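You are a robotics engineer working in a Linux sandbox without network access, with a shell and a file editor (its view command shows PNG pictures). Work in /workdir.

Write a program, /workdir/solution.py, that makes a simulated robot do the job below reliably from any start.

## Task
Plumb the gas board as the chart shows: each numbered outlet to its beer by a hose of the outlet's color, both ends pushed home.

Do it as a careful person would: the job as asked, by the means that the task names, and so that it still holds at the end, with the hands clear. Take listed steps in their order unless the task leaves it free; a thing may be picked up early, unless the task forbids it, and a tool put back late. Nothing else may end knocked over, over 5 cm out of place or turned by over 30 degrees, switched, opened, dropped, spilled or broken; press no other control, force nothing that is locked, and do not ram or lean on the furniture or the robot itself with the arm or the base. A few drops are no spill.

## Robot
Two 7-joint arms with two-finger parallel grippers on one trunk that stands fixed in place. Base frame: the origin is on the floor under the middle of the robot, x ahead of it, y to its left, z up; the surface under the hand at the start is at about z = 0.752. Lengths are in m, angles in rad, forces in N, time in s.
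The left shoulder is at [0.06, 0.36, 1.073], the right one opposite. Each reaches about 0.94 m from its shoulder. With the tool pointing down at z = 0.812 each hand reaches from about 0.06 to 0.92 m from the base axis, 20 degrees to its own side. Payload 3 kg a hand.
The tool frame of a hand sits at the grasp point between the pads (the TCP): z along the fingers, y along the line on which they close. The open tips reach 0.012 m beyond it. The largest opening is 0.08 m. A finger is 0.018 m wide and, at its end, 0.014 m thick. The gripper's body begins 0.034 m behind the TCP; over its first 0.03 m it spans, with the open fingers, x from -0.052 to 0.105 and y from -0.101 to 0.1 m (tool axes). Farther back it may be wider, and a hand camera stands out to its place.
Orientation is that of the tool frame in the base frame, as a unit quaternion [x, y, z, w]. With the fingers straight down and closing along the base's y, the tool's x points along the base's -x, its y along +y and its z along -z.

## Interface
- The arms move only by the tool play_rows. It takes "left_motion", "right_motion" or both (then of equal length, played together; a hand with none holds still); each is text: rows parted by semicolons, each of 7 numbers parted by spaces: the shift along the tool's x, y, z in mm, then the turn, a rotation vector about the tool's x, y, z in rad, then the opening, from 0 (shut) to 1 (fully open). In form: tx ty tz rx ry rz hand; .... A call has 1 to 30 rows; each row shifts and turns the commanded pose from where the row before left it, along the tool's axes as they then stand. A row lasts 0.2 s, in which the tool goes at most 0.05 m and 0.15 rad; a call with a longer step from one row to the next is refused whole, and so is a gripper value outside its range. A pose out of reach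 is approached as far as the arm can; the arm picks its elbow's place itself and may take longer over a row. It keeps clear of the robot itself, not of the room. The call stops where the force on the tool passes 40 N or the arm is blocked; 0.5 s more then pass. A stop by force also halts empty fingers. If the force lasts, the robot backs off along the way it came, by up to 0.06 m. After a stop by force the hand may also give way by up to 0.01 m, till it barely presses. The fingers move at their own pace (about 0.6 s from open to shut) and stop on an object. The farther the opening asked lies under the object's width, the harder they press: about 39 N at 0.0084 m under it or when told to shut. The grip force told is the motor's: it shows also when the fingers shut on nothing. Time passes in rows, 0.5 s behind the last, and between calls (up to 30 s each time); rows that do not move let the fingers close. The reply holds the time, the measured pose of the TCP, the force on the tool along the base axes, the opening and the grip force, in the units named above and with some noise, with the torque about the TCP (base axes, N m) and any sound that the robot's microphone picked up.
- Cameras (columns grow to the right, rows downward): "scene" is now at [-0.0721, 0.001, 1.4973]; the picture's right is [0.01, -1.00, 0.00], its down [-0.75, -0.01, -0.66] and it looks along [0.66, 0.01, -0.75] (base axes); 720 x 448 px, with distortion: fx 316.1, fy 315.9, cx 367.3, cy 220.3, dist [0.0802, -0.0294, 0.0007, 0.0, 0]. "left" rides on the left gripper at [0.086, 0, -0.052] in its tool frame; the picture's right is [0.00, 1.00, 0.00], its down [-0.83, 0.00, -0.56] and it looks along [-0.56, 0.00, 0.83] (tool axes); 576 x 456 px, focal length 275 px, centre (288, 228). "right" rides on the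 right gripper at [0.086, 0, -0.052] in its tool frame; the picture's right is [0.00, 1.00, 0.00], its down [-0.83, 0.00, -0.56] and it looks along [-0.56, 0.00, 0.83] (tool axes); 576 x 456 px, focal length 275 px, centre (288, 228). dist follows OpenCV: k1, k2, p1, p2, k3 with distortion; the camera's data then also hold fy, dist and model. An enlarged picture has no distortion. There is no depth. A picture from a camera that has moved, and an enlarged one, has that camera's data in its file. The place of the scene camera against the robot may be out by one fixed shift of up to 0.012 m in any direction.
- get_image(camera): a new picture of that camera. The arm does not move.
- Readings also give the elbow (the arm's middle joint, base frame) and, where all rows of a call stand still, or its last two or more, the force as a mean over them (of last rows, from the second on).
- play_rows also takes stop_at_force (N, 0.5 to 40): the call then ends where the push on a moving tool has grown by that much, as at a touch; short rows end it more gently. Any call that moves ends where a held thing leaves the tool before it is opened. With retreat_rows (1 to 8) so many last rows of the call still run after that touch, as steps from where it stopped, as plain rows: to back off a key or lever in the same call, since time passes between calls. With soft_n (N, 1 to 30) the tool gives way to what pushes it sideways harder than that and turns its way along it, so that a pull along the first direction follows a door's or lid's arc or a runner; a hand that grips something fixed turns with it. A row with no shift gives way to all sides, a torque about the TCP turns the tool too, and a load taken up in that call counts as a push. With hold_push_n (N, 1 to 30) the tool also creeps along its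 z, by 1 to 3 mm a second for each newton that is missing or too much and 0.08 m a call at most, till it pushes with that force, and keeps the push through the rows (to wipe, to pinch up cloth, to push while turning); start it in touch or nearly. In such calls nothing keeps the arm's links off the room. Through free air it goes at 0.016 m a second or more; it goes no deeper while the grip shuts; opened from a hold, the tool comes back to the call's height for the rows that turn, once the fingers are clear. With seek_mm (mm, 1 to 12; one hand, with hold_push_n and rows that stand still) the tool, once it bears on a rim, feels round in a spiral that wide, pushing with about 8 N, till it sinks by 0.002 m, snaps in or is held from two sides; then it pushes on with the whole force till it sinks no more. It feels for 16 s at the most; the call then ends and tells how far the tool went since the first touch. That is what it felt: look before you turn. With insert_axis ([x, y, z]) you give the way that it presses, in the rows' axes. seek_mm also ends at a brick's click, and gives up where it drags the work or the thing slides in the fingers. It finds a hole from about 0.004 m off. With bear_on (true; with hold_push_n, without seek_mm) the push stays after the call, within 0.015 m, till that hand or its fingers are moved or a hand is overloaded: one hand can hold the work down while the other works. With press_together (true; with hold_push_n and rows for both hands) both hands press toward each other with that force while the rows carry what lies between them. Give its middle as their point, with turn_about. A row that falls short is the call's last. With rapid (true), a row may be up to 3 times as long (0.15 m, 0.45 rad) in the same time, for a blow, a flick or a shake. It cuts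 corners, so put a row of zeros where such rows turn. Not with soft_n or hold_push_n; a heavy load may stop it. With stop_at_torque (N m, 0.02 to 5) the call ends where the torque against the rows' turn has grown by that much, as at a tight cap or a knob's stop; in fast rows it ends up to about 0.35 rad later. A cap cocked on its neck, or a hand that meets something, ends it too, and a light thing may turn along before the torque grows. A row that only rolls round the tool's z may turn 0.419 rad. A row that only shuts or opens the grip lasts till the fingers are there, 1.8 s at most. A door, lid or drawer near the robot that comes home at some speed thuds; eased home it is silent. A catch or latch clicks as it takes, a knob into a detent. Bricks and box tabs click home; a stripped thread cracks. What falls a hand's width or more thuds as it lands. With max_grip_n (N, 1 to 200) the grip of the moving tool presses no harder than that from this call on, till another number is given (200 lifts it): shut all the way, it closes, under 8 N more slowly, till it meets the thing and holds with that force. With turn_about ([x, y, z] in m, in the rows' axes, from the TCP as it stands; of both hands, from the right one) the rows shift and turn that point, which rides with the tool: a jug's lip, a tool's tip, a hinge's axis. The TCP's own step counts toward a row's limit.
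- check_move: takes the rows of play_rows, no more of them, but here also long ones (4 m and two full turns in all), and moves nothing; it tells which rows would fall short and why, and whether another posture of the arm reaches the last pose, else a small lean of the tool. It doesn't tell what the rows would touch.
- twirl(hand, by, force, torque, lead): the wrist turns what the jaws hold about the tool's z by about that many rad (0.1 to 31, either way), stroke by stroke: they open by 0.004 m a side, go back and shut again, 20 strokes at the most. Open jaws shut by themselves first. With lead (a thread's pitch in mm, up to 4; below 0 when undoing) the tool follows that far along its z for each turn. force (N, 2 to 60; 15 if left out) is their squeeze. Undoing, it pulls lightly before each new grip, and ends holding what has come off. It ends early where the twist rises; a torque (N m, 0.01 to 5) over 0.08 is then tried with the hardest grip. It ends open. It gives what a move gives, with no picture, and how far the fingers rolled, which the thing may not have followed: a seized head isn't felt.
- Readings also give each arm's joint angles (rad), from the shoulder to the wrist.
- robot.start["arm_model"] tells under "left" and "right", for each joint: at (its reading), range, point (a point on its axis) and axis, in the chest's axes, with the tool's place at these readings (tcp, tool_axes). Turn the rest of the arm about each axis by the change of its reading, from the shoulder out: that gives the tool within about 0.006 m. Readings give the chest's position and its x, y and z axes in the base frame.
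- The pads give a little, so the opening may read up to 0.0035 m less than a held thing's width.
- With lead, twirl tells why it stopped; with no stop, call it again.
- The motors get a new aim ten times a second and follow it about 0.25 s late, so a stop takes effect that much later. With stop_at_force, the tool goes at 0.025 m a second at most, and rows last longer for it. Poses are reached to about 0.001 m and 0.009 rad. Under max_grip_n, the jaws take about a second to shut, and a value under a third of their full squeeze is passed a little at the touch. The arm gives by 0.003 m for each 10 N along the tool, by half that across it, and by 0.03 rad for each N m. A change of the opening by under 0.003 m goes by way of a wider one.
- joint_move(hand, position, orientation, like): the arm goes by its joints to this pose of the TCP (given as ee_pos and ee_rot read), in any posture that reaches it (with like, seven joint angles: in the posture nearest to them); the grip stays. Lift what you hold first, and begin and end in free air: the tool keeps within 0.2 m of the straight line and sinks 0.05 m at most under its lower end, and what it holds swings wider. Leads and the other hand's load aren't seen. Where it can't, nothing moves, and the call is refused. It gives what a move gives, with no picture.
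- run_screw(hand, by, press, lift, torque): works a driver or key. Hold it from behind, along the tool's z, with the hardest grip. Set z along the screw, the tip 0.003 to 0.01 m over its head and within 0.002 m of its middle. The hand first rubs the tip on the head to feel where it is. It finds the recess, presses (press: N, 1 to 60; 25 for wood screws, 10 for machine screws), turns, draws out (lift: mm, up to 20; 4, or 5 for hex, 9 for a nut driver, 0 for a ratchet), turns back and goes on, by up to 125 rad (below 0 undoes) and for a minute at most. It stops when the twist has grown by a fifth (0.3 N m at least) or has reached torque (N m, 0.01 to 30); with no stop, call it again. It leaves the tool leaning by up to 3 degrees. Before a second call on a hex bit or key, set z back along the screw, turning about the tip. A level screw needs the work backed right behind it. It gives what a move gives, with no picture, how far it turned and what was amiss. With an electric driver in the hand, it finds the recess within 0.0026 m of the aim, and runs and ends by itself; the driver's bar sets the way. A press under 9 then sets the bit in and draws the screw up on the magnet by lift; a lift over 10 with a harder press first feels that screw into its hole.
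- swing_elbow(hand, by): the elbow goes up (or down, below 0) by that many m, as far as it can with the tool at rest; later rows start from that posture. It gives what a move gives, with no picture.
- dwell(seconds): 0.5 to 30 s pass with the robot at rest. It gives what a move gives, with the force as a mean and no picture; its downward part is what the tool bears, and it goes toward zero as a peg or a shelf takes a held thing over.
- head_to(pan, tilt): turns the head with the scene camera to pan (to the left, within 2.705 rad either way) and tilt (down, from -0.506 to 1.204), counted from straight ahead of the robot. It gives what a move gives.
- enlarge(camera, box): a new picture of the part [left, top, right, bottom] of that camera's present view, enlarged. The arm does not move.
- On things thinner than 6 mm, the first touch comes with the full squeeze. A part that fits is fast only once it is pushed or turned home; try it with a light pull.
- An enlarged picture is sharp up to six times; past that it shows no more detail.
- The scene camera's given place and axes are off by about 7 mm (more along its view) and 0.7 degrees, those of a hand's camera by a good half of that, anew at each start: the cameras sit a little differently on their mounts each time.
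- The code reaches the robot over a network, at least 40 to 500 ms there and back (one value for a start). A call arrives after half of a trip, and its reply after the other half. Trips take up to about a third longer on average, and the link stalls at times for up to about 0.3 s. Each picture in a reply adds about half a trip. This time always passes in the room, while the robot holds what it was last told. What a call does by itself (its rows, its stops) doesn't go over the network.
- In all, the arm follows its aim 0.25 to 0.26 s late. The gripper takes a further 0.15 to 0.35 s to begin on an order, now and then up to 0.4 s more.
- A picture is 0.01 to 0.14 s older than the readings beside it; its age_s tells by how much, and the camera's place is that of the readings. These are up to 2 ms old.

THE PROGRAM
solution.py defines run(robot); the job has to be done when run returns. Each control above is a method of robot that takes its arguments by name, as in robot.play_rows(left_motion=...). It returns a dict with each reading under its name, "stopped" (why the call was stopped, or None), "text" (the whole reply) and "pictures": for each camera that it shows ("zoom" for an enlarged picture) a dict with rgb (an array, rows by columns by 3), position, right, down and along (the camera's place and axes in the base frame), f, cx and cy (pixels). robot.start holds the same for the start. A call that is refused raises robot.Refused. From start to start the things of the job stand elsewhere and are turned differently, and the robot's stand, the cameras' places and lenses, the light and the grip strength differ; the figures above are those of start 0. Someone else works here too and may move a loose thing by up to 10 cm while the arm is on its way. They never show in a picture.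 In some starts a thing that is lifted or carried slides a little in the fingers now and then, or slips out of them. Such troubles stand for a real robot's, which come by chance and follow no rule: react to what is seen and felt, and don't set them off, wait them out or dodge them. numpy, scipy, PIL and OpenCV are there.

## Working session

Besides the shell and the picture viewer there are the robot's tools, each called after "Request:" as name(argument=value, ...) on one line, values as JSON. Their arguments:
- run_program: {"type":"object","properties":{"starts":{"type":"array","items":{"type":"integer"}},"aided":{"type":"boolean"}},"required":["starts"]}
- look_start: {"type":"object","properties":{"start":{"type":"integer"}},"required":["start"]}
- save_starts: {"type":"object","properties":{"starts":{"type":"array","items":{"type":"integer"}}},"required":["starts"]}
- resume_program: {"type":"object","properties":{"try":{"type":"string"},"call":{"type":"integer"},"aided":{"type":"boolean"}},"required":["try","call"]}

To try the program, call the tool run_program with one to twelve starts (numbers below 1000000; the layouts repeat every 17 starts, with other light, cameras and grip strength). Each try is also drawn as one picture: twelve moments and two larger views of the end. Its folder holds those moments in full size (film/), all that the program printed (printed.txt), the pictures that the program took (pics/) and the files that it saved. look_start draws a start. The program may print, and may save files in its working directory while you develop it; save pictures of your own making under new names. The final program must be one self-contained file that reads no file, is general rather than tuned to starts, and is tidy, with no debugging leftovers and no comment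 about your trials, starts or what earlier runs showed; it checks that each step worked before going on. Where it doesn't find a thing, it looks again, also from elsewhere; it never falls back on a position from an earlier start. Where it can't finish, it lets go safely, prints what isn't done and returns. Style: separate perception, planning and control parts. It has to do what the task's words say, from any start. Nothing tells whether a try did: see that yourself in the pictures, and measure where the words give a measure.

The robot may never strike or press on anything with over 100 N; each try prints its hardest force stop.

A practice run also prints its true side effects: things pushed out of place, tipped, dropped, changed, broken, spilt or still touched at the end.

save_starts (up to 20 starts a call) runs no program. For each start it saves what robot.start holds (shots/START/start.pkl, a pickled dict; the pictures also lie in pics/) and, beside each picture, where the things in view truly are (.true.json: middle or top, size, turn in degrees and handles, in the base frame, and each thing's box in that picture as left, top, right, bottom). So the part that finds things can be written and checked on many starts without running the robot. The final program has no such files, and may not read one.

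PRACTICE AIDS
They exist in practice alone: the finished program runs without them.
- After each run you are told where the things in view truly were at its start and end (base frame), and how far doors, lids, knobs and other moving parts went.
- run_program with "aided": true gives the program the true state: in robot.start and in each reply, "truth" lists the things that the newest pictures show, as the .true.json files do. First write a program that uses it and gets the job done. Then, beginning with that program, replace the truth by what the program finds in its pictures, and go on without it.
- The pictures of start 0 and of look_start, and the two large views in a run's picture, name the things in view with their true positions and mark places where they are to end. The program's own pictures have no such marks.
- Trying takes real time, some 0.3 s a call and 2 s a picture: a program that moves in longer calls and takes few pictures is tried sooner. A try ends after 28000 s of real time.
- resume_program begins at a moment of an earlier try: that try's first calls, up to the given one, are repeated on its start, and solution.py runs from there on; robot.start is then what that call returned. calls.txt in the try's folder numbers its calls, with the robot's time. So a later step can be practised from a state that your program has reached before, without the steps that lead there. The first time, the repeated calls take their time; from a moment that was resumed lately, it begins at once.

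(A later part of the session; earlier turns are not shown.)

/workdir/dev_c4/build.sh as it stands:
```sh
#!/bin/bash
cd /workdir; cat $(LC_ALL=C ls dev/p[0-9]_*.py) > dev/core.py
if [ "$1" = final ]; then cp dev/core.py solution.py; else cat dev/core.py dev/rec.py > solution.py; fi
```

Request:
run_program(starts=[80,92,95], aided=true)

```text
start 80: the program ran to its end; ended at 1286 s after 698 calls; force stops 0; side effects: none; picture: runs/023_start80/film.png
truly, at the start (base frame, m): red gas hose middle [0.47, 0.306, 0.744]; red hose plug middle [0.451, 0.212, 0.748], turned -170.0 degrees; red hose plug middle [0.518, 0.224, 0.748], turned -170.0 degrees; red gas hose middle [0.609, -0.373, 0.744]; red hose plug middle [0.583, -0.28, 0.748], turned -5.0 degrees; red hose plug middle [0.651, -0.287, 0.748], turned -5.0 degrees; red gas hose middle [0.722, 0.358, 0.744]; red hose plug middle [0.688, 0.269, 0.748], turned 180.0 degrees; red hose plug middle [0.756, 0.269, 0.748], turned 180.0 degrees; red gas hose middle [0.793, -0.344, 0.744]; red hose plug middle [0.733, -0.27, 0.748], turned 18.0 degrees; red hose plug middle [0.797, -0.249, 0.748], turned 18.0 degrees; blue gas hose middle [0.582, 0.317, 0.744]; blue hose plug middle [0.563, 0.223, 0.748], turned -170.0 degrees; blue hose plug middle [0.63, 0.234, 0.748], turned -171.0 degrees; blue gas hose middle [0.47, -0.367, 0.744]
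truly, at the end (base frame, m): red gas hose middle [0.706, -0.044, 0.776]; red hose plug middle [0.72, 0.086, 0.782], turned 0.0 degrees; red hose plug middle [0.632, -0.145, 0.782], turned 180.0 degrees; red gas hose middle [0.694, -0.03, 0.808]; red hose plug middle [0.676, 0.086, 0.782], turned 0.0 degrees; red hose plug middle [0.72, -0.145, 0.782], turned 0.0 degrees; red gas hose middle [0.588, -0.044, 0.79]; red hose plug middle [0.632, 0.086, 0.782], turned -1.0 degrees; red hose plug middle [0.501, -0.145, 0.782], turned 179.0 degrees; red gas hose middle [0.621, -0.031, 0.799]; red hose plug middle [0.588, -0.145, 0.782], turned 180.0 degrees; red hose plug middle [0.588, 0.085, 0.782], turned 0.0 degrees; blue gas hose middle [0.537, -0.027, 0.805]; blue hose plug middle [0.544, -0.145, 0.782], turned -179.0 degrees; blue hose plug middle [0.5, 0.086, 0.782], turned -180.0 degrees; blue gas hose middle [0.612, -0.027, 0.795]
Setback: no plug is seen to hang still from the hose
The hose slipped out of the right hand.
The hose slipped out of the right hand.
The hose slipped out of the left hand.
Setback: forced
The hose slipped out of the left hand.
The hose slipped out of the right hand.
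The hose slipped out of the left hand.
Setback: no plug is seen to hang still from the hose
The hose slipped out of the left hand.
All lines are plumbed as the chart shows.

start 92: the program ran to its end; ended at 1241 s after 720 calls; force stops 0; side effects: none; picture: runs/023_start92/film.png
truly, at the start (base frame, m): red gas hose middle [0.57, 0.361, 0.744]; red hose plug middle [0.502, 0.293, 0.748], turned 156.0 degrees; red hose plug middle [0.564, 0.265, 0.748], turned 156.0 degrees; red gas hose middle [0.641, -0.351, 0.744]; red hose plug middle [0.625, -0.256, 0.748], turned -11.0 degrees; red hose plug middle [0.692, -0.269, 0.748], turned -11.0 degrees; red gas hose middle [0.799, 0.357, 0.744]; red hose plug middle [0.747, 0.277, 0.748], turned 168.0 degrees; red hose plug middle [0.813, 0.263, 0.748], turned 168.0 degrees; red gas hose middle [0.796, -0.326, 0.744]; red hose plug middle [0.762, -0.236, 0.748], turned 0.0 degrees; red hose plug middle [0.83, -0.236, 0.748], turned 0.0 degrees; blue gas hose middle [0.685, 0.422, 0.744]; blue hose plug middle [0.624, 0.349, 0.748], turned 161.0 degrees; blue hose plug middle [0.688, 0.327, 0.748], turned 161.0 degrees; blue gas hose middle [0.551, -0.314, 0.744]
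truly, at the end (base frame, m): red gas hose middle [0.727, 0.02, 0.801]; red hose plug middle [0.77, 0.136, 0.782], turned -1.0 degrees; red hose plug middle [0.682, -0.095, 0.782], turned 0.0 degrees; red gas hose middle [0.784, 0.029, 0.786]; red hose plug middle [0.77, -0.095, 0.782], turned -180.0 degrees; red hose plug middle [0.726, 0.136, 0.782], turned 0.0 degrees; red gas hose middle [0.67, 0.019, 0.803]; red hose plug middle [0.638, 0.136, 0.782], turned 1.0 degrees; red hose plug middle [0.638, -0.095, 0.782], turned 180.0 degrees; red gas hose middle [0.637, 0.004, 0.781]; red hose plug middle [0.55, -0.095, 0.782], turned 180.0 degrees; red hose plug middle [0.682, 0.136, 0.782], turned 0.0 degrees; blue gas hose middle [0.562, 0.016, 0.801]; blue hose plug middle [0.594, -0.095, 0.782], turned -179.0 degrees; blue hose plug middle [0.55, 0.135, 0.782], turned -179.0 degrees; blue gas hose middle [0.683, 0.037, 0.776]
Setback: no plug is seen to hang still from the hose
The hose slipped out of the left hand.
The hose slipped out of the left hand.
The hose slipped out of the right hand.
Setback: forced
The hose slipped out of the left hand.
The hose slipped out of the right hand.
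The hose slipped out of the left hand.
Setback: the hose isn't where it was seen
Setback: no plug is seen to hang still from the hose
The hose slipped out of the left hand.
All lines are plumbed as the chart shows.

start 95: the program ran to its end; ended at 2173 s after 1026 calls; force stops 0; side effects: none; picture: runs/023_start95/film.png
truly, at the start (base frame, m): red gas hose middle [0.472, 0.258, 0.744]; red hose plug middle [0.469, 0.162, 0.748], turned -161.0 degrees; red hose plug middle [0.533, 0.184, 0.748], turned -161.0 degrees; red gas hose middle [0.651, -0.469, 0.744]; red hose plug middle [0.586, -0.399, 0.748], turned 22.0 degrees; red hose plug middle [0.649, -0.373, 0.748], turned 22.0 degrees; red gas hose middle [0.732, 0.283, 0.744]; red hose plug middle [0.683, 0.201, 0.748], turned 170.0 degrees; red hose plug middle [0.75, 0.189, 0.748], turned 170.0 degrees; red gas hose middle [0.825, -0.445, 0.744]; red hose plug middle [0.752, -0.383, 0.748], turned 29.0 degrees; red hose plug middle [0.811, -0.35, 0.748], turned 29.0 degrees; blue gas hose middle [0.61, 0.281, 0.744]; blue hose plug middle [0.576, 0.192, 0.748], turned -180.0 degrees; blue hose plug middle [0.644, 0.192, 0.748], turned 180.0 degrees; blue gas hose middle [0.501, -0.491, 0.744]
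truly, at the end (base frame, m): red gas hose middle [0.706, -0.095, 0.778]; red hose plug middle [0.72, 0.036, 0.782], turned 0.0 degrees; red hose plug middle [0.632, -0.195, 0.782], turned 180.0 degrees; red gas hose middle [0.734, -0.071, 0.786]; red hose plug middle [0.72, -0.195, 0.782], turned 180.0 degrees; red hose plug middle [0.676, 0.035, 0.782], turned 1.0 degrees; red gas hose middle [0.52, 0.079, 0.779]; red hose plug middle [0.604, 0.122, 0.749], turned 101.0 degrees; red hose plug middle [0.603, 0.031, 0.764], turned 100.0 degrees; red gas hose middle [0.587, -0.096, 0.782]; red hose plug middle [0.5, -0.195, 0.782], turned 180.0 degrees; red hose plug middle [0.632, 0.036, 0.782], turned 0.0 degrees; blue gas hose middle [0.556, -0.069, 0.768]; blue hose plug middle [0.5, 0.036, 0.782], turned 0.0 degrees; blue hose plug middle [0.544, -0.195, 0.782], turned 180.0 degrees; blue gas hose middle [0.631, -0.064, 0.774]
Setback: the hanging plug wasn't taken well
Setback: no plug is seen to hang still from the hose
The hose slipped out of the left hand.
Setback: the hose isn't where it was seen
The hose slipped out of the left hand.
The hose slipped out of the right hand.
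Setback: forced
The hose slipped out of the right hand.
The hose slipped out of the left hand.
The hose slipped out of the right hand.
Setback: no hose that is needed lies where it can be taken
Setback: no hose that is needed lies where it can be taken
Setback: no hose that is needed lies where it can be taken
Setback: no hose that is needed lies where it can be taken
Setback: no hose that is needed lies where it can be taken
Setback: no hose that is needed lies where it can be taken
Setback: no hose that is needed lies where it can be taken
Setback: no hose that is needed lies where it can be taken
Setback: no hose that is needed lies where it can be taken
Setback: no hose that is needed lies where it can be taken
Setback: no hose that is needed lies where it can be taken
Setback: no hose that is needed lies where it can be taken
Setback: no hose that is needed lies where it can be taken
Setback: no hose that is needed lies where it can be taken
Setback: no hose that is needed lies where it can be taken
Setback: no hose that is needed lies where it can be taken
Setback: no hose that is needed lies where it can be taken
Setback: no hose that is needed lies where it can be taken
Setback: no hose that is needed lies where it can be taken
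Setback: no hose that is needed lies where it can be taken
Setback: no hose that is needed lies where it can be taken
Setback: no hose that is needed lies where it can be taken
Setback: no hose that is needed lies where it can be taken
Setback: no hose that is needed lies where it can be taken
Not done: outlet 4 has 0 of its two plugs home.
```

```bash
cd /workdir && ls dev && wc -l dev/p*.py && cat dev/build.sh && ls runs | tail -8
```

```text
__pycache__
aid.py
build.sh
core.py
dig.sh
geo.py
kin.py
lg.sh
lib0.py
mont.py
p0_head.py
p1_dims.py
p2_view.py
p3_chart.py
p4_plug.py
p4_q_hose.py
p5_arm.py
p6_plan.py
p7_ctl.py
p8_job.py
pushes.py
rec.py
rec_drop.py
show.py
t_ba.py
t_board.py
t_prof.py
  113 dev/p0_head.py
   46 dev/p1_dims.py
  231 dev/p2_view.py
   99 dev/p3_chart.py
  236 dev/p4_plug.py
  190 dev/p4_q_hose.py
   71 dev/p5_arm.py
  220 dev/p6_plan.py
  190 dev/p7_ctl.py
  465 dev/p8_job.py
   20 dev/pushes.py
 1881 total
#!/bin/bash
# build.sh [final | drop "{0:'second'}"]
cd /workdir; cat $(LC_ALL=C ls dev/p[0-9]_*.py) > dev/core.py
if [ "$1" = final ]; then cp dev/core.py solution.py; else cat dev/core.py dev/rec.py > solution.py; fi
if [ "$1" = drop ]; then sed "s/__DROPS__/$2/" dev/rec_drop.py >> solution.py; fi
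021_start87
022_start49
022_start68
022_start80
022_start90
023_start80
023_start92
023_start95
```

```bash
cd /workdir && tail -40 runs/023_start95/log.txt | cut -c1-220; cat runs/023_start95/printed.txt | tail -30 | cut -c1-220; ls runs/023_start95/pics | tail -20
```

```text
       survey 0.1s ([], 0)
## Setback: no hose that is needed lies where it can be taken
1008 [2136.6] make_lines/feel_holds/wait op 79.6 79.9 
1009         make_lines/take_up_work/look_round_board/look_closely/look picture 357 scene
1010         make_lines/take_up_work/check_sockets/look_at_board/look_closely/look picture 358 scene
       standing_out 0.0s 0.0
       standing_out 0.0s 2.5
       standing_out 0.0s 0.0
       standing_out 0.0s 2.5
       standing_out 0.0s 0.5
       standing_out 0.0s 2.5
       standing_out 0.0s 0.0
       standing_out 0.0s 2.0
       standing_out 0.0s -0.5
       standing_out 0.0s 2.5
1011         make_lines/take_up_work/fetch_hose/find_grasp/search_from_head/look_closely/look picture 359 scene
1012         make_lines/take_up_work/fetch_hose/find_grasp/search_from_head/look_closely/look picture 360 scene
       survey 0.6s ([('r', [0.604, 0.122], 0)], 1)
       survey 0.5s ([], 0)
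1013 [2145.2] make_lines/take_up_work/fetch_hose/find_grasp/search_board/look_down/look_from/move | l [ 0.594 -0.039  1.041] F[0.  0.2 0.1] q[ 0.5  0.6  0.3  1.3 -0.3  1.6 -0.4] op 79.6 79.9 
1014         make_lines/take_up_work/fetch_hose/find_grasp/search_board/look_down/look_from/look picture 361 left
1015 [2149.6] make_lines/take_up_work/fetch_hose/find_grasp/search_board/look_down/park/swing | l [0.36 0.55 1.05] F[1.1 0.1 0.2] q[-0.2 -0.6 -0.3  2.7 -0.2  1.1 -0.4] op 79.6 79.9 
1016 [2153.3] make_lines/take_up_work/fetch_hose/find_grasp/search_board/look_down/look_from/move | r [ 0.596 -0.123  1.039] F[-0.6  0.6 -0.5] q[ 0.3  0.3  0.2  1.8 -0.3  1.3 -0.6] op 79.6 79.9 
1017         make_lines/take_up_work/fetch_hose/find_grasp/search_board/look_down/look_from/look picture 362 right
1018 [2156.7] make_lines/take_up_work/fetch_hose/find_grasp/search_board/look_down/park/swing | r [ 0.36 -0.55  1.05] F[-0.8 -0.7 -0.4] q[-0.2 -0.6 -0.3  2.7 -0.2  1.1 -0.4] op 79.6 79.9 
1019         make_lines/take_up_work/fetch_hose/find_grasp/search_board/look_round_board/look_closely/look picture 363 scene
       new_stretches 0.4s ('red', 0)
       new_stretches 0.3s ('blue', 0)
1020 [2162.1] make_lines/take_up_work/fetch_hose/find_grasp/search_from_hands/look_down/look_from/move | l [0.566 0.248 1.029] F[ 0.2  0.6 -0.7] q[0.1 0.1 0.1 2.  0.1 1.3 0.2] op 79.6 79.9 
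1021         make_lines/take_up_work/fetch_hose/find_grasp/search_from_hands/look_down/look_from/look picture 364 left
1022 [2165.2] make_lines/take_up_work/fetch_hose/find_grasp/search_from_hands/look_down/park/swing | l [0.36 0.55 1.05] F[-0.1 -0.6  1.1] q[-0.2 -0.6 -0.3  2.7 -0.2  1.1 -0.4] op 79.6 79.9 
1023 [2167.9] make_lines/take_up_work/fetch_hose/find_grasp/search_from_hands/look_down/look_from/move | r [ 0.565 -0.41   1.028] F[ 0.7 -0.6 -0.7] q[-0.   0.1 -0.1  2.  -0.   1.3 -0.1] op 79.6 79.9 
1024         make_lines/take_up_work/fetch_hose/find_grasp/search_from_hands/look_down/look_from/look picture 365 right
1025 [2171.1] make_lines/take_up_work/fetch_hose/find_grasp/search_from_hands/look_down/park/swing | r [ 0.36 -0.55  1.05] F[-1.2  0.5 -0.2] q[-0.2 -0.6 -0.3  2.7 -0.2  1.1 -0.4] op 79.6 79.9 
       survey 0.4s ([('r', [0.603, 0.12], 0)], 7)
       survey 0.1s ([], 0)
## Setback: no hose that is needed lies where it can be taken
1026 [2173.2] finish/feel_holds/wait op 79.6 79.9 
## Not done: outlet 4 has 0 of its two plugs home.
real time 2906.9993262290955
The hose slipped out of the right hand.
Setback: forced
The hose slipped out of the right hand.
The hose slipped out of the left hand.
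The hose slipped out of the right hand.
Setback: no hose that is needed lies where it can be taken
Setback: no hose that is needed lies where it can be taken
Setback: no hose that is needed lies where it can be taken
Setback: no hose that is needed lies where it can be taken
Setback: no hose that is needed lies where it can be taken
Setback: no hose that is needed lies where it can be taken
Setback: no hose that is needed lies where it can be taken
Setback: no hose that is needed lies where it can be taken
Setback: no hose that is needed lies where it can be taken
Setback: no hose that is needed lies where it can be taken
Setback: no hose that is needed lies where it can be taken
Setback: no hose that is needed lies where it can be taken
Setback: no hose that is needed lies where it can be taken
Setback: no hose that is needed lies where it can be taken
Setback: no hose that is needed lies where it can be taken
Setback: no hose that is needed lies where it can be taken
Setback: no hose that is needed lies where it can be taken
Setback: no hose that is needed lies where it can be taken
Setback: no hose that is needed lies where it can be taken
Setback: no hose that is needed lies where it can be taken
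Setback: no hose that is needed lies where it can be taken
Setback: no hose that is needed lies where it can be taken
Setback: no hose that is needed lies where it can be taken
Setback: no hose that is needed lies where it can be taken
Not done: outlet 4 has 0 of its two plugs home.
981_right.json
981_right.png
984_zoom.json
984_zoom.png
985_zoom.json
985_zoom.png
986_zoom.json
986_zoom.png
987_zoom.json
987_zoom.png
989_zoom.json
989_zoom.png
992_zoom.json
992_zoom.png
994_zoom.json
994_zoom.png
996_left.json
996_left.png
999_right.json
999_right.png
```

```bash
cd /workdir && cat dev/p0_head.py dev/p1_dims.py dev/p2_view.py dev/p3_chart.py
```

```text
"""Plumb the gas board: join each numbered outlet to its beer with a hose of the outlet's colour.

One hand lifts a hose by a plug, the other takes the plug that hangs down, and each pushes its
plug home in the bar on its own side. The parts: geometry, the measures of the things,
perception, planning, control, and the job itself. Lengths are in m, angles in rad, forces in N,
all in the base frame unless said otherwise.
"""
import copy
import itertools
from collections import Counter
from dataclasses import dataclass, field

import cv2
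import numpy as np
from scipy import ndimage
from scipy.optimize import least_squares, linear_sum_assignment
from scipy.spatial import cKDTree
from scipy.spatial.transform import Rotation

HANDS = ("left", "right")
ALONG, ACROSS, UP = np.eye(3)


class Setback(Exception):
    """A step didn't work."""


# ----------------------------------------------------------------------------------------------
# Geometry
# ----------------------------------------------------------------------------------------------

def unit(v):
    v = np.asarray(v, float)
    return v / np.maximum(np.linalg.norm(v, axis=-1, keepdims=True), 1e-12)


def turn(rotvec):
    return Rotation.from_rotvec(rotvec).as_matrix()


def heading_of(v):
    return float(np.arctan2(v[1], v[0]))


@dataclass
class Pose:
    """A frame: origin p, axes in the columns of R."""
    p: np.ndarray
    R: np.ndarray

    def __matmul__(self, other):
        return Pose(self.p + self.R @ other.p, self.R @ other.R)

    def inverse(self):
        return Pose(-self.R.T @ self.p, self.R.T)

    def apply(self, points):
        return np.asarray(points, float) @ self.R.T + self.p

    def local(self, points):
        return (np.asarray(points, float) - self.p) @ self.R

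    def shifted(self, by):
        return Pose(self.p + by, self.R)

    def nudged(self, shift=(0, 0, 0), rotvec=(0, 0, 0)):
        """This frame, shifted and turned along its own axes."""
        return self @ Pose(np.asarray(shift, float), turn(rotvec))


def frame_along(position, x, z):
    """The frame with this x axis, and its z axis as near to the given one as that allows."""
    z = unit(z - x * (z @ x))
    return Pose(position, np.column_stack([x, np.cross(z, x), z]))


def tool_down(position, heading, pitch=0.0, roll=0.0):
    """Fingers down, the camera looking along the heading; pitch turns its view downward."""
    R = turn(UP * heading) @ np.diag([-1.0, 1.0, -1.0]) @ turn(ALONG * roll) @ turn(ACROSS * pitch)
    return Pose(np.asarray(position, float), R)


def turn_between(a, b):
    return Rotation.from_matrix(a.R.T @ b.R).as_rotvec()


def gap(a, b):
    """How far two poses are apart: shift and turn."""
    return np.linalg.norm(a.p - b.p), np.linalg.norm(turn_between(a, b))


def glide(tracks, stride=0.045, swing=0.14):
    """Row poses along tracks of equally many poses: straight legs, in step, easing in and out."""
    gaps = np.array([[gap(a, b) for a, b in zip(track, track[1:])] for track in tracks])
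    lengths = np.maximum((gaps / [stride, swing]).max((0, 2)), 1e-6)
    ends = np.cumsum([0.0, *lengths])
    count = int(np.ceil(ends[-1])) + (2 if ends[-1] > 1 else 0)
    speeds = np.minimum(2, np.minimum(np.arange(1, count + 1), np.arange(count, 0, -1)))
    paths = [[] for _ in tracks]
    for s in np.cumsum(speeds) / speeds.sum() * ends[-1]:
        k = min(int(np.searchsorted(ends, s, "right")), len(lengths)) - 1
        t = (s - ends[k]) / lengths[k]
        for path, (a, b) in zip(paths, (track[k:k + 2] for track in tracks)):
            path.append(Pose(a.p + t * (b.p - a.p), a.R @ turn(t * turn_between(a, b))))
    return paths


def corners(*spans):
    return np.array(list(itertools.product(*spans)), float)


def distance_to_box(points, spans):
    return np.linalg.norm(points - np.clip(points, *np.transpose(spans)), axis=-1)


# ----------------------------------------------------------------------------------------------
# Measures of the things
# ----------------------------------------------------------------------------------------------

# The board's frame lies on its plate, midway between the sockets: x along the bars, y toward the
# numbered one. Whatever differs between the bars is listed for OUTLETS, then for BEERS; the left
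# hand serves the first and the right hand the second.
OUTLETS, BEERS = 0, 1
SIDE = (1.0, -1.0)
PLATE_Z = 0.752                      # about; where the search for the board begins
PLATE_THICKNESS = 0.012
BAR_TOP = 0.0465
SOCKET_X = 0.044 * (2.5 - np.arange(6))
SOCKET_Y, SOCKET_Z = 0.125, 0.030    # the mouths
SOCKET_DEPTH = 0.015
LABEL_Y = (0.1525, -0.158)
LABEL_HALF = ((0.017, 0.015), (0.0155, 0.025))
BOARD_PARTS = {"plate": ((-0.148, 0.148), (-0.2, 0.19), (-PLATE_THICKNESS, 0)),
               "outlet bar": ((-0.134, 0.134), (0.125, 0.175), (0, BAR_TOP)),
               "far gauge": ((0.051, 0.081), (0.175, 0.204), (0, BAR_TOP)),
               "near gauge": ((-0.103, -0.073), (0.175, 0.204), (0, BAR_TOP)),
               "beer bar": ((-0.134, 0.134), (-0.185, -0.125), (0, BAR_TOP)),
               "barbs": ((-0.115, 0.115), (-0.204, -0.185), (0, 0.035))}

# The chart's frame lies in the middle of its foot: y to the left, z up along its face.
CHART_PANEL = ((0, 0.01), (-0.21, 0.21), (0, 0.30))
CHART_LEAN = np.radians(30)
ROW_Z = 0.231 - 0.04 * np.arange(6)
NUMBER_Y, NUMBER_HALF = 0.171, (0.023, 0.0165)
NAME_Y, NAME_HALF = -0.1055, (0.0885, 0.0165)
LINE_DROP = 0.0075                   # of the line from number to name, under the row's middle

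# A plug's frame lies in the middle of its hexagonal body, x toward the tip, corners along y.
COLOURS = ("red", "blue")
BODY_HALF, BODY_RADIUS, BODY_FLAT = 0.012, 0.009, 0.0078
TIP_X, TIP_FLAT, STEM_RADIUS = 0.027, 0.0024, 0.0037
BOOT_RADIUS, TUBE_RADIUS = 0.0044, 0.003

# The hand, in the tool frame.
WIDEST = 0.08                        # opening
FINGER_HALF_WIDTH, FINGER_THICKNESS, FINGER_TIP = 0.009, 0.014, 0.012
PALM = ((-0.052, 0.105), (-0.101, 0.101), (-0.2, -0.034))
CAMERA = Pose(np.array([0.086, 0.0, -0.052]),
              np.array([[0.0, -0.827, -0.562], [1.0, 0.0, 0.0], [0.0, -0.562, 0.827]]))


# ----------------------------------------------------------------------------------------------
# Perception: pictures
# ----------------------------------------------------------------------------------------------

class View:
    """A picture without distortion, and the pose of its camera (right, down, along)."""

    def __init__(self, picture, mount_error=None, gains=1.0):
        self.rgb = np.clip(picture["rgb"] * gains, 0, 255).round().astype(np.uint8)
        axes = np.array([picture[k] for k in ("right", "down", "along")], float).T
        self.told = Pose(np.array(picture["position"], float),
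                         Rotation.from_matrix(axes).as_matrix())
        self.pose = self.told if mount_error is None else self.told.nudged(*mount_error)
        self.f = picture["f"]
        self.centre = np.array([picture["cx"], picture["cy"]]) - 0.5

    def project(self, points, pose=None):
        q = (pose or self.pose).local(points)
        return self.centre + self.f * q[..., :2] / np.maximum(q[..., 2:], 1e-3)

    def sample(self, points, image=None):
        """The picture (or a map made from it) at a 2-d array of points in the room."""
        return values_at(self.rgb if image is None else image, self.project(points))

    def around(self, point, radius, step):
        """The part of the picture about a point, scaled so that a pixel there spans a step."""
        part, size = copy.copy(self), int(2 * radius / step)
        part.f = self.pose.local(point)[2] / step
        scale = part.f / self.f
        shift = size / 2 - scale * self.project(point)
        part.centre = scale * self.centre + shift
        smooth = self.rgb if scale > 0.7 else cv2.blur(self.rgb, (int(0.5 / scale) * 2 + 1,) * 2)
        part.rgb = cv2.warpAffine(smooth, np.column_stack([scale * np.eye(2), shift]), (size, size),
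                                  borderMode=cv2.BORDER_REPLICATE)
        return part

    def without(self, *things):
        """This view, with the things (each given by its corners) painted white."""
        rest = copy.copy(self)
        rest.rgb = np.array(self.rgb, order="C")
        for points in things:
            hull = cv2.convexHull(self.project(points).round().astype(np.int32))
            cv2.fillConvexPoly(rest.rgb, hull, (255, 255, 255))
        return rest


class Grid:
    """A level grid over the table: rows along x, columns along y."""

    def __init__(self, low, high, step):
        self.low, self.step = np.asarray(low, float)[:2], step
        self.axes = [np.arange(a, b, step) for a, b in zip(low[:2], high[:2])]

    def points(self, z):
        x, y = np.meshgrid(*self.axes, indexing="ij")
        return np.stack([x, y, np.full_like(x, z)], -1)

    def place(self, cell):
        return self.low + self.step * np.asarray(cell, float)


def ramp(x, low, high):
    return np.clip((x - low) / (high - low), 0, 1).astype(np.float32)


def hose_colours(rgb):
    """How red and how blue each pixel is, from 0 to 1."""
    r, g, b = np.moveaxis(rgb.astype(np.float32), -1, 0) + 8
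    return {"red": ramp((r - g) / r, 0.40, 0.60) * ramp((g - b) / (abs(r - b) + 1), 0.40, 0.25),
            "blue": ramp((b - r) / b, 0.25, 0.50)}


def values_at(image, pixels):
    pixels = pixels.astype(np.float32)
    return cv2.remap(image, pixels[..., 0], pixels[..., 1], cv2.INTER_LINEAR)


def climb(score, mean, scatter, counts):
    """Raise a score by rounds of random tries, each drawn from the best of the round before."""
    random = np.random.default_rng(0)
    for count in counts:
        tried = mean + random.standard_normal((count, len(mean))) @ scatter.T
        gains = tried[np.argsort(-score(tried))[:20]] - mean
        mean = mean + gains.mean(0)
        scatter = np.linalg.cholesky(gains.T @ gains / len(gains) + 0.1 * scatter @ scatter.T)
    return mean, scatter


def box_mean(image, step, x, y, half_x, half_y):
    """At each cell of a grid's image, the mean over a box whose middle lies x, y from the cell."""
    size = [2 * round(half / step - 0.5) + 1 for half in (half_y, half_x)]
    return np.roll(cv2.blur(image, size), (-round(x / step), -round(y / step)), (0, 1))


# ----------------------------------------------------------------------------------------------
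# Perception: the board, and the cameras' true places
# ----------------------------------------------------------------------------------------------

def label_strength(rgb, bar):
    """High on a bar's labels (coloured for outlets, white for beers) and low around them."""
    c = rgb.astype(np.float32) + 10
    if bar == BEERS:
        return np.sqrt(c.min(-1) / 255)
    yellow = np.clip(np.minimum(c[..., 0], c[..., 1]) - c[..., 2], 0, None)
    return (abs(c[..., 0] - c[..., 2]) - yellow) / c.max(-1)


def label_borders(strength, step, bar, band):
    """For a label about each cell, the fall in strength across each of its four borders."""
    hx, hy = LABEL_HALF[bar]
    borders = []
    for sx, sy in ((1, 0), (-1, 0), (0, 1), (0, -1)):
        size = (band if sx else hx - 0.003, band if sy else hy - 0.003)
        inner, outer = (box_mean(strength, step, sx * (hx + d), sy * (hy + d), *size)
                        for d in (-band, band))
        borders.append(inner - outer)
    return borders


def find_board(view):
    """The board's rough frame by its two rows of labels, or None."""
    grid = Grid((-0.45, -0.7), (0.45, 0.7), 0.003)
    best, board = 0.2, None
    for heading in np.radians(np.arange(-32, 33)):
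        frame = Pose(np.array([0.7, 0.0, PLATE_Z]), turn(UP * heading))
        top, score = view.sample(frame.apply(grid.points(BAR_TOP))), 0
        for bar in (OUTLETS, BEERS):
            borders = label_borders(label_strength(top, bar), grid.step, bar, 0.003)
            label = np.mean(borders, 0) + np.minimum(borders[0], borders[1])
            label = np.sqrt(np.maximum(cv2.dilate(label, np.ones((3, 3))), 0))
            row = [np.roll(label, (-round(x / grid.step), -round(LABEL_Y[bar] / grid.step)), (0, 1))
                   for x in SOCKET_X]
            score = score + cv2.dilate(np.mean(row, 0) + np.min(row, 0), np.ones((1, 3))) / 4
        score = cv2.blur(score, (3, 3))
        cell = np.unravel_index(score.argmax(), score.shape)
        if score[cell] > best:
            best, board = score[cell], frame.nudged([*grid.place(cell), 0])
    return board


def peak(values):
    """Where a row of values is highest, to a fraction of a step; None if at either end."""
    k = int(np.argmax(values))
    if k in (0, len(values) - 1):
        return None
    before, top, after = values[k - 1:k + 2]
    return k + (before - after) / min(2 * (before + after - 2 * top), -1e-9)


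def label_marks(view, board, reach, slack):
    """The labels whose four borders show, as (middle in the board's frame, pixel).

    A row of labels may be out of place by the reach, and a label's borders by the slack.
    """
    marks, step = [], 0.0005
    near = int(slack / step)
    for bar, (hx, hy) in enumerate(LABEL_HALF):
        rim = np.array([hx, hy]) + reach + slack + 0.004
        grid = Grid([SOCKET_X[-1], LABEL_Y[bar]] - rim, [SOCKET_X[0], LABEL_Y[bar]] + rim, step)
        strength = label_strength(view.sample(board.apply(grid.points(BAR_TOP))), bar)
        borders = label_borders(strength, step, bar, 0.001)
        whole, n = np.sum(borders, 0), int(reach / step)
        cells = np.round(([[x, LABEL_Y[bar]] for x in SOCKET_X] - grid.low) / step).astype(int)
        row = sum(whole[i - n:i + n + 1, j - n:j + n + 1] for i, j in cells)
        cells += np.array(np.unravel_index(row.argmax(), row.shape)) - n
        for x, (i, j) in zip(SOCKET_X, cells):
            across = [b[i - near:i + near + 1, j] for b in borders[:2]]
            across += [b[i, j - near:j + near + 1] for b in borders[2:]]
            peaks = [peak(values) for values in across]
            if None in peaks or min(values.max() for values in across) < 0.04:
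                continue
            peaks = np.reshape(peaks, (2, 2)) - near
            if np.ptp(peaks, axis=1).max() < near:
                seen = np.append(grid.place((i, j) + peaks.mean(1)), BAR_TOP)
                marks.append(([x, LABEL_Y[bar], BAR_TOP], view.project(board.apply(seen))))
    return marks


def white_gains(view, board):
    """The gains for red, green and blue that make the paper of the beers' labels grey."""
    half = np.array(LABEL_HALF[BEERS]) - 0.004
    label = Grid(-half, half, 0.003).points(BAR_TOP)
    paper = np.vstack([label + [x, LABEL_Y[BEERS], 0] for x in SOCKET_X])
    colours = view.sample(board.apply(paper)).reshape(-1, 3) + 1.0
    white = np.median(colours[colours.sum(1) >= np.median(colours.sum(1))], 0)
    return np.clip(white.mean() / white, 0.75, 1.3)


def calibrate(views, rough):
    """Fit the board's frame and each camera's mount error to the labels in all views.

    rough holds the board as each camera's first view has it; the fit begins with those views.
    Returns the frame, the errors, and for each camera how many marks agree with the fit.
    """
    cameras = list(views)
    spread = np.array([[0.01] * 3 + [0.012] * 3 if camera == "scene" else [0.004] * 3 + [0.007] * 3
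                       for camera in cameras])

    def unpack(x):
        return Pose(x[:3], turn(UP * x[3])), dict(zip(cameras, x[4:].reshape(-1, 2, 3)))

    def misses(x, found):
        frame, errors = unpack(x)
        return [view.project(frame.apply(points), view.told.nudged(*errors[camera])) - pixels
                for camera, view, points, pixels in found]

    def residuals(x, found):
        priors = np.append(x[4:] / spread.ravel(), (x[2] - PLATE_Z) / 0.0005)
        return np.concatenate([miss.ravel() for miss in misses(x, found)] + [0.25 * priors])

    first = rough["left"]
    x = np.concatenate([first.p, [heading_of(first.R[:, 0])], np.zeros(spread.size)])
    for most_views, reach, slack, loss, scale in ((1, 0.016, 0.007, "soft_l1", 1.0),
                                                  (None, 0.018, 0.005, "soft_l1", 1.0),
                                                  (None, 0.008, 0.004, "cauchy", 0.7),
                                                  (None, 0.002, 0.0025, "cauchy", 0.4)):
        found = []
        for camera in cameras:
            for view in views[camera][:most_views]:
                view.pose = view.told.nudged(*unpack(x)[1][camera])
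                marks = label_marks(view, rough[camera], reach, slack)
                if marks:
                    found.append((camera, view, *map(np.array, zip(*marks))))
        x = least_squares(residuals, x, args=(found,), loss=loss, f_scale=scale, x_scale=1e-3).x
        rough = dict.fromkeys(cameras, unpack(x)[0])
    agreeing = dict.fromkeys(cameras, 0)
    for (camera, *_), miss in zip(found, misses(x, found)):
        agreeing[camera] += int((np.linalg.norm(miss, axis=1) < 1.0).sum())
    return *unpack(x), agreeing


# ----------------------------------------------------------------------------------------------
# Perception: the chart
# ----------------------------------------------------------------------------------------------

@dataclass(eq=False)
class Line:
    """One row of the chart: the socket at either bar, and the colour of the hose."""
    number: int
    sockets: tuple
    colour: str
    seated: set = field(default_factory=set)     # the hands whose plug of it is home


def find_chart(view, board):
    """The chart's frame by its coloured boxes and lines, or None."""
    left, right = NUMBER_Y + NUMBER_HALF[0], NUMBER_Y - NUMBER_HALF[0]
    end = NAME_Y + NAME_HALF[0]
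    along = np.linspace(end + 0.005, right - 0.015, 4)
    inked = [(left - 0.005, 0), (right + 0.005, 0)] + [(y, -LINE_DROP) for y in along]
    blank = [(left + 0.005, 0), (right - 0.008, 0.005), (end - 0.006, -LINE_DROP)]
    blank += [(y, -0.02) for y in (NUMBER_Y, along[1], along[2])]
    spots = np.array([[0, y, row + z] for y, z in inked + blank for row in ROW_Z])
    signs = np.repeat([1, -1], len(spots) // 2) / (len(spots) // 2)
    ink = cv2.blur(label_strength(view.rgb, OUTLETS), (5, 5))

    def frames(tries):
        feet = board.apply(np.insert(tries[:, :2], 2, -PLATE_THICKNESS, axis=1))
        return feet, board.R @ turn(np.outer(tries[:, 2], UP)) @ turn(np.outer(tries[:, 3], ACROSS))

    def score(tries):
        feet, axes = frames(tries)
        return view.sample(spots @ axes.transpose(0, 2, 1) + feet[:, None], ink) @ signs

    tries = corners(np.arange(0.14, 0.42, 0.008), np.arange(-0.2, 0.2, 0.008),
                    np.radians(np.arange(-30, 31, 3)), [CHART_LEAN])
    best = tries[np.concatenate([score(part) for part in np.array_split(tries, 10)]).argmax()]
    best = climb(score, best, np.diag([0.005, 0.005, 0.03, 0.02]), (200,) * 8)[0][None]
    return Pose(*(part[0] for part in frames(best))) if score(best)[0] > 0.2 else None


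def patch(view, middle, right, up, half):
    """An upright picture of a flat rectangle in the room."""
    across, down = np.meshgrid(*(np.arange(-h, h, 0.0004) for h in half))
    return view.sample(middle + across[..., None] * right - down[..., None] * up)


def lettering(rgb, dark):
    """The print on a patch, cut to its extent and brought to one size and contrast."""
    grey = rgb.min(-1).astype(np.float32) * (-1 if dark else 1)
    ink = ramp(grey, *np.percentile(grey, (35, 97)) + [0, 1])
    rows, columns = (np.flatnonzero((ink > 0.6).sum(axis) > 2) for axis in (1, 0))
    if min(len(rows), len(columns)) < 4:
        return np.zeros((24, 96), np.float32)
    ink = ink[rows[0]:rows[-1] + 1, columns[0]:columns[-1] + 1]
    ink = cv2.resize(ink, (96, 24), interpolation=cv2.INTER_AREA)
    return ndimage.gaussian_filter(ink, (1, 1.2))


def likeness(a, b):
    """How well two prints agree, strip by strip, so that other letter widths do no harm."""
    def strip(image, first):
        part = image[:, first:first + 16].ravel()
        return unit(part - part.mean())

    return np.mean([max(strip(a, first) @ strip(b, other)
                        for other in range(max(first - 5, 0), min(first + 5, 80) + 1))
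                    for first in range(0, 81, 8)])


def pair_up(ours, theirs):
    """For each of our prints the index of its like among theirs; None if that's in doubt."""
    table = np.array([[likeness(a, b) for b in theirs] for a in ours])
    rows, match = linear_sum_assignment(-table)
    own = table[rows, match]
    swap_loss = own[:, None] + own - table[:, match] - table[:, match].T + np.eye(len(own))
    return match if swap_loss.min() > 0.1 and own.mean() > 0.5 else None


def read_chart(chart_view, chart, board_view, board):
    """The chart's lines, by matching its numbers and names with the labels; None if unreadable."""
    def printed(y, half):
        return [patch(chart_view, chart.apply([0, y, z]), -chart.R[:, 1], chart.R[:, 2],
                      np.array(half) - 0.003) for z in ROW_Z]

    def labelled(bar):
        return [patch(board_view, board.apply([x, LABEL_Y[bar], BAR_TOP]), -board.R[:, 1],
                      board.R[:, 0], np.array(LABEL_HALF[bar][::-1]) - 0.002) for x in SOCKET_X]

    numbers, outlets = printed(NUMBER_Y, NUMBER_HALF), labelled(OUTLETS)
    matches = [pair_up(*([lettering(rgb, dark) for rgb in group] for group in groups))
               for groups, dark in (((numbers, outlets), False),
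                                    ((printed(NAME_Y, NAME_HALF), labelled(BEERS)), True))]
    if any(match is None for match in matches):
        return None
    reds = [rgb[..., 0].mean() > rgb[..., 2].mean() for rgb in outlets]
    return [Line(row + 1, (outlet, beer), "red" if reds[outlet] else "blue")
            for row, (outlet, beer) in enumerate(zip(*matches))]
```

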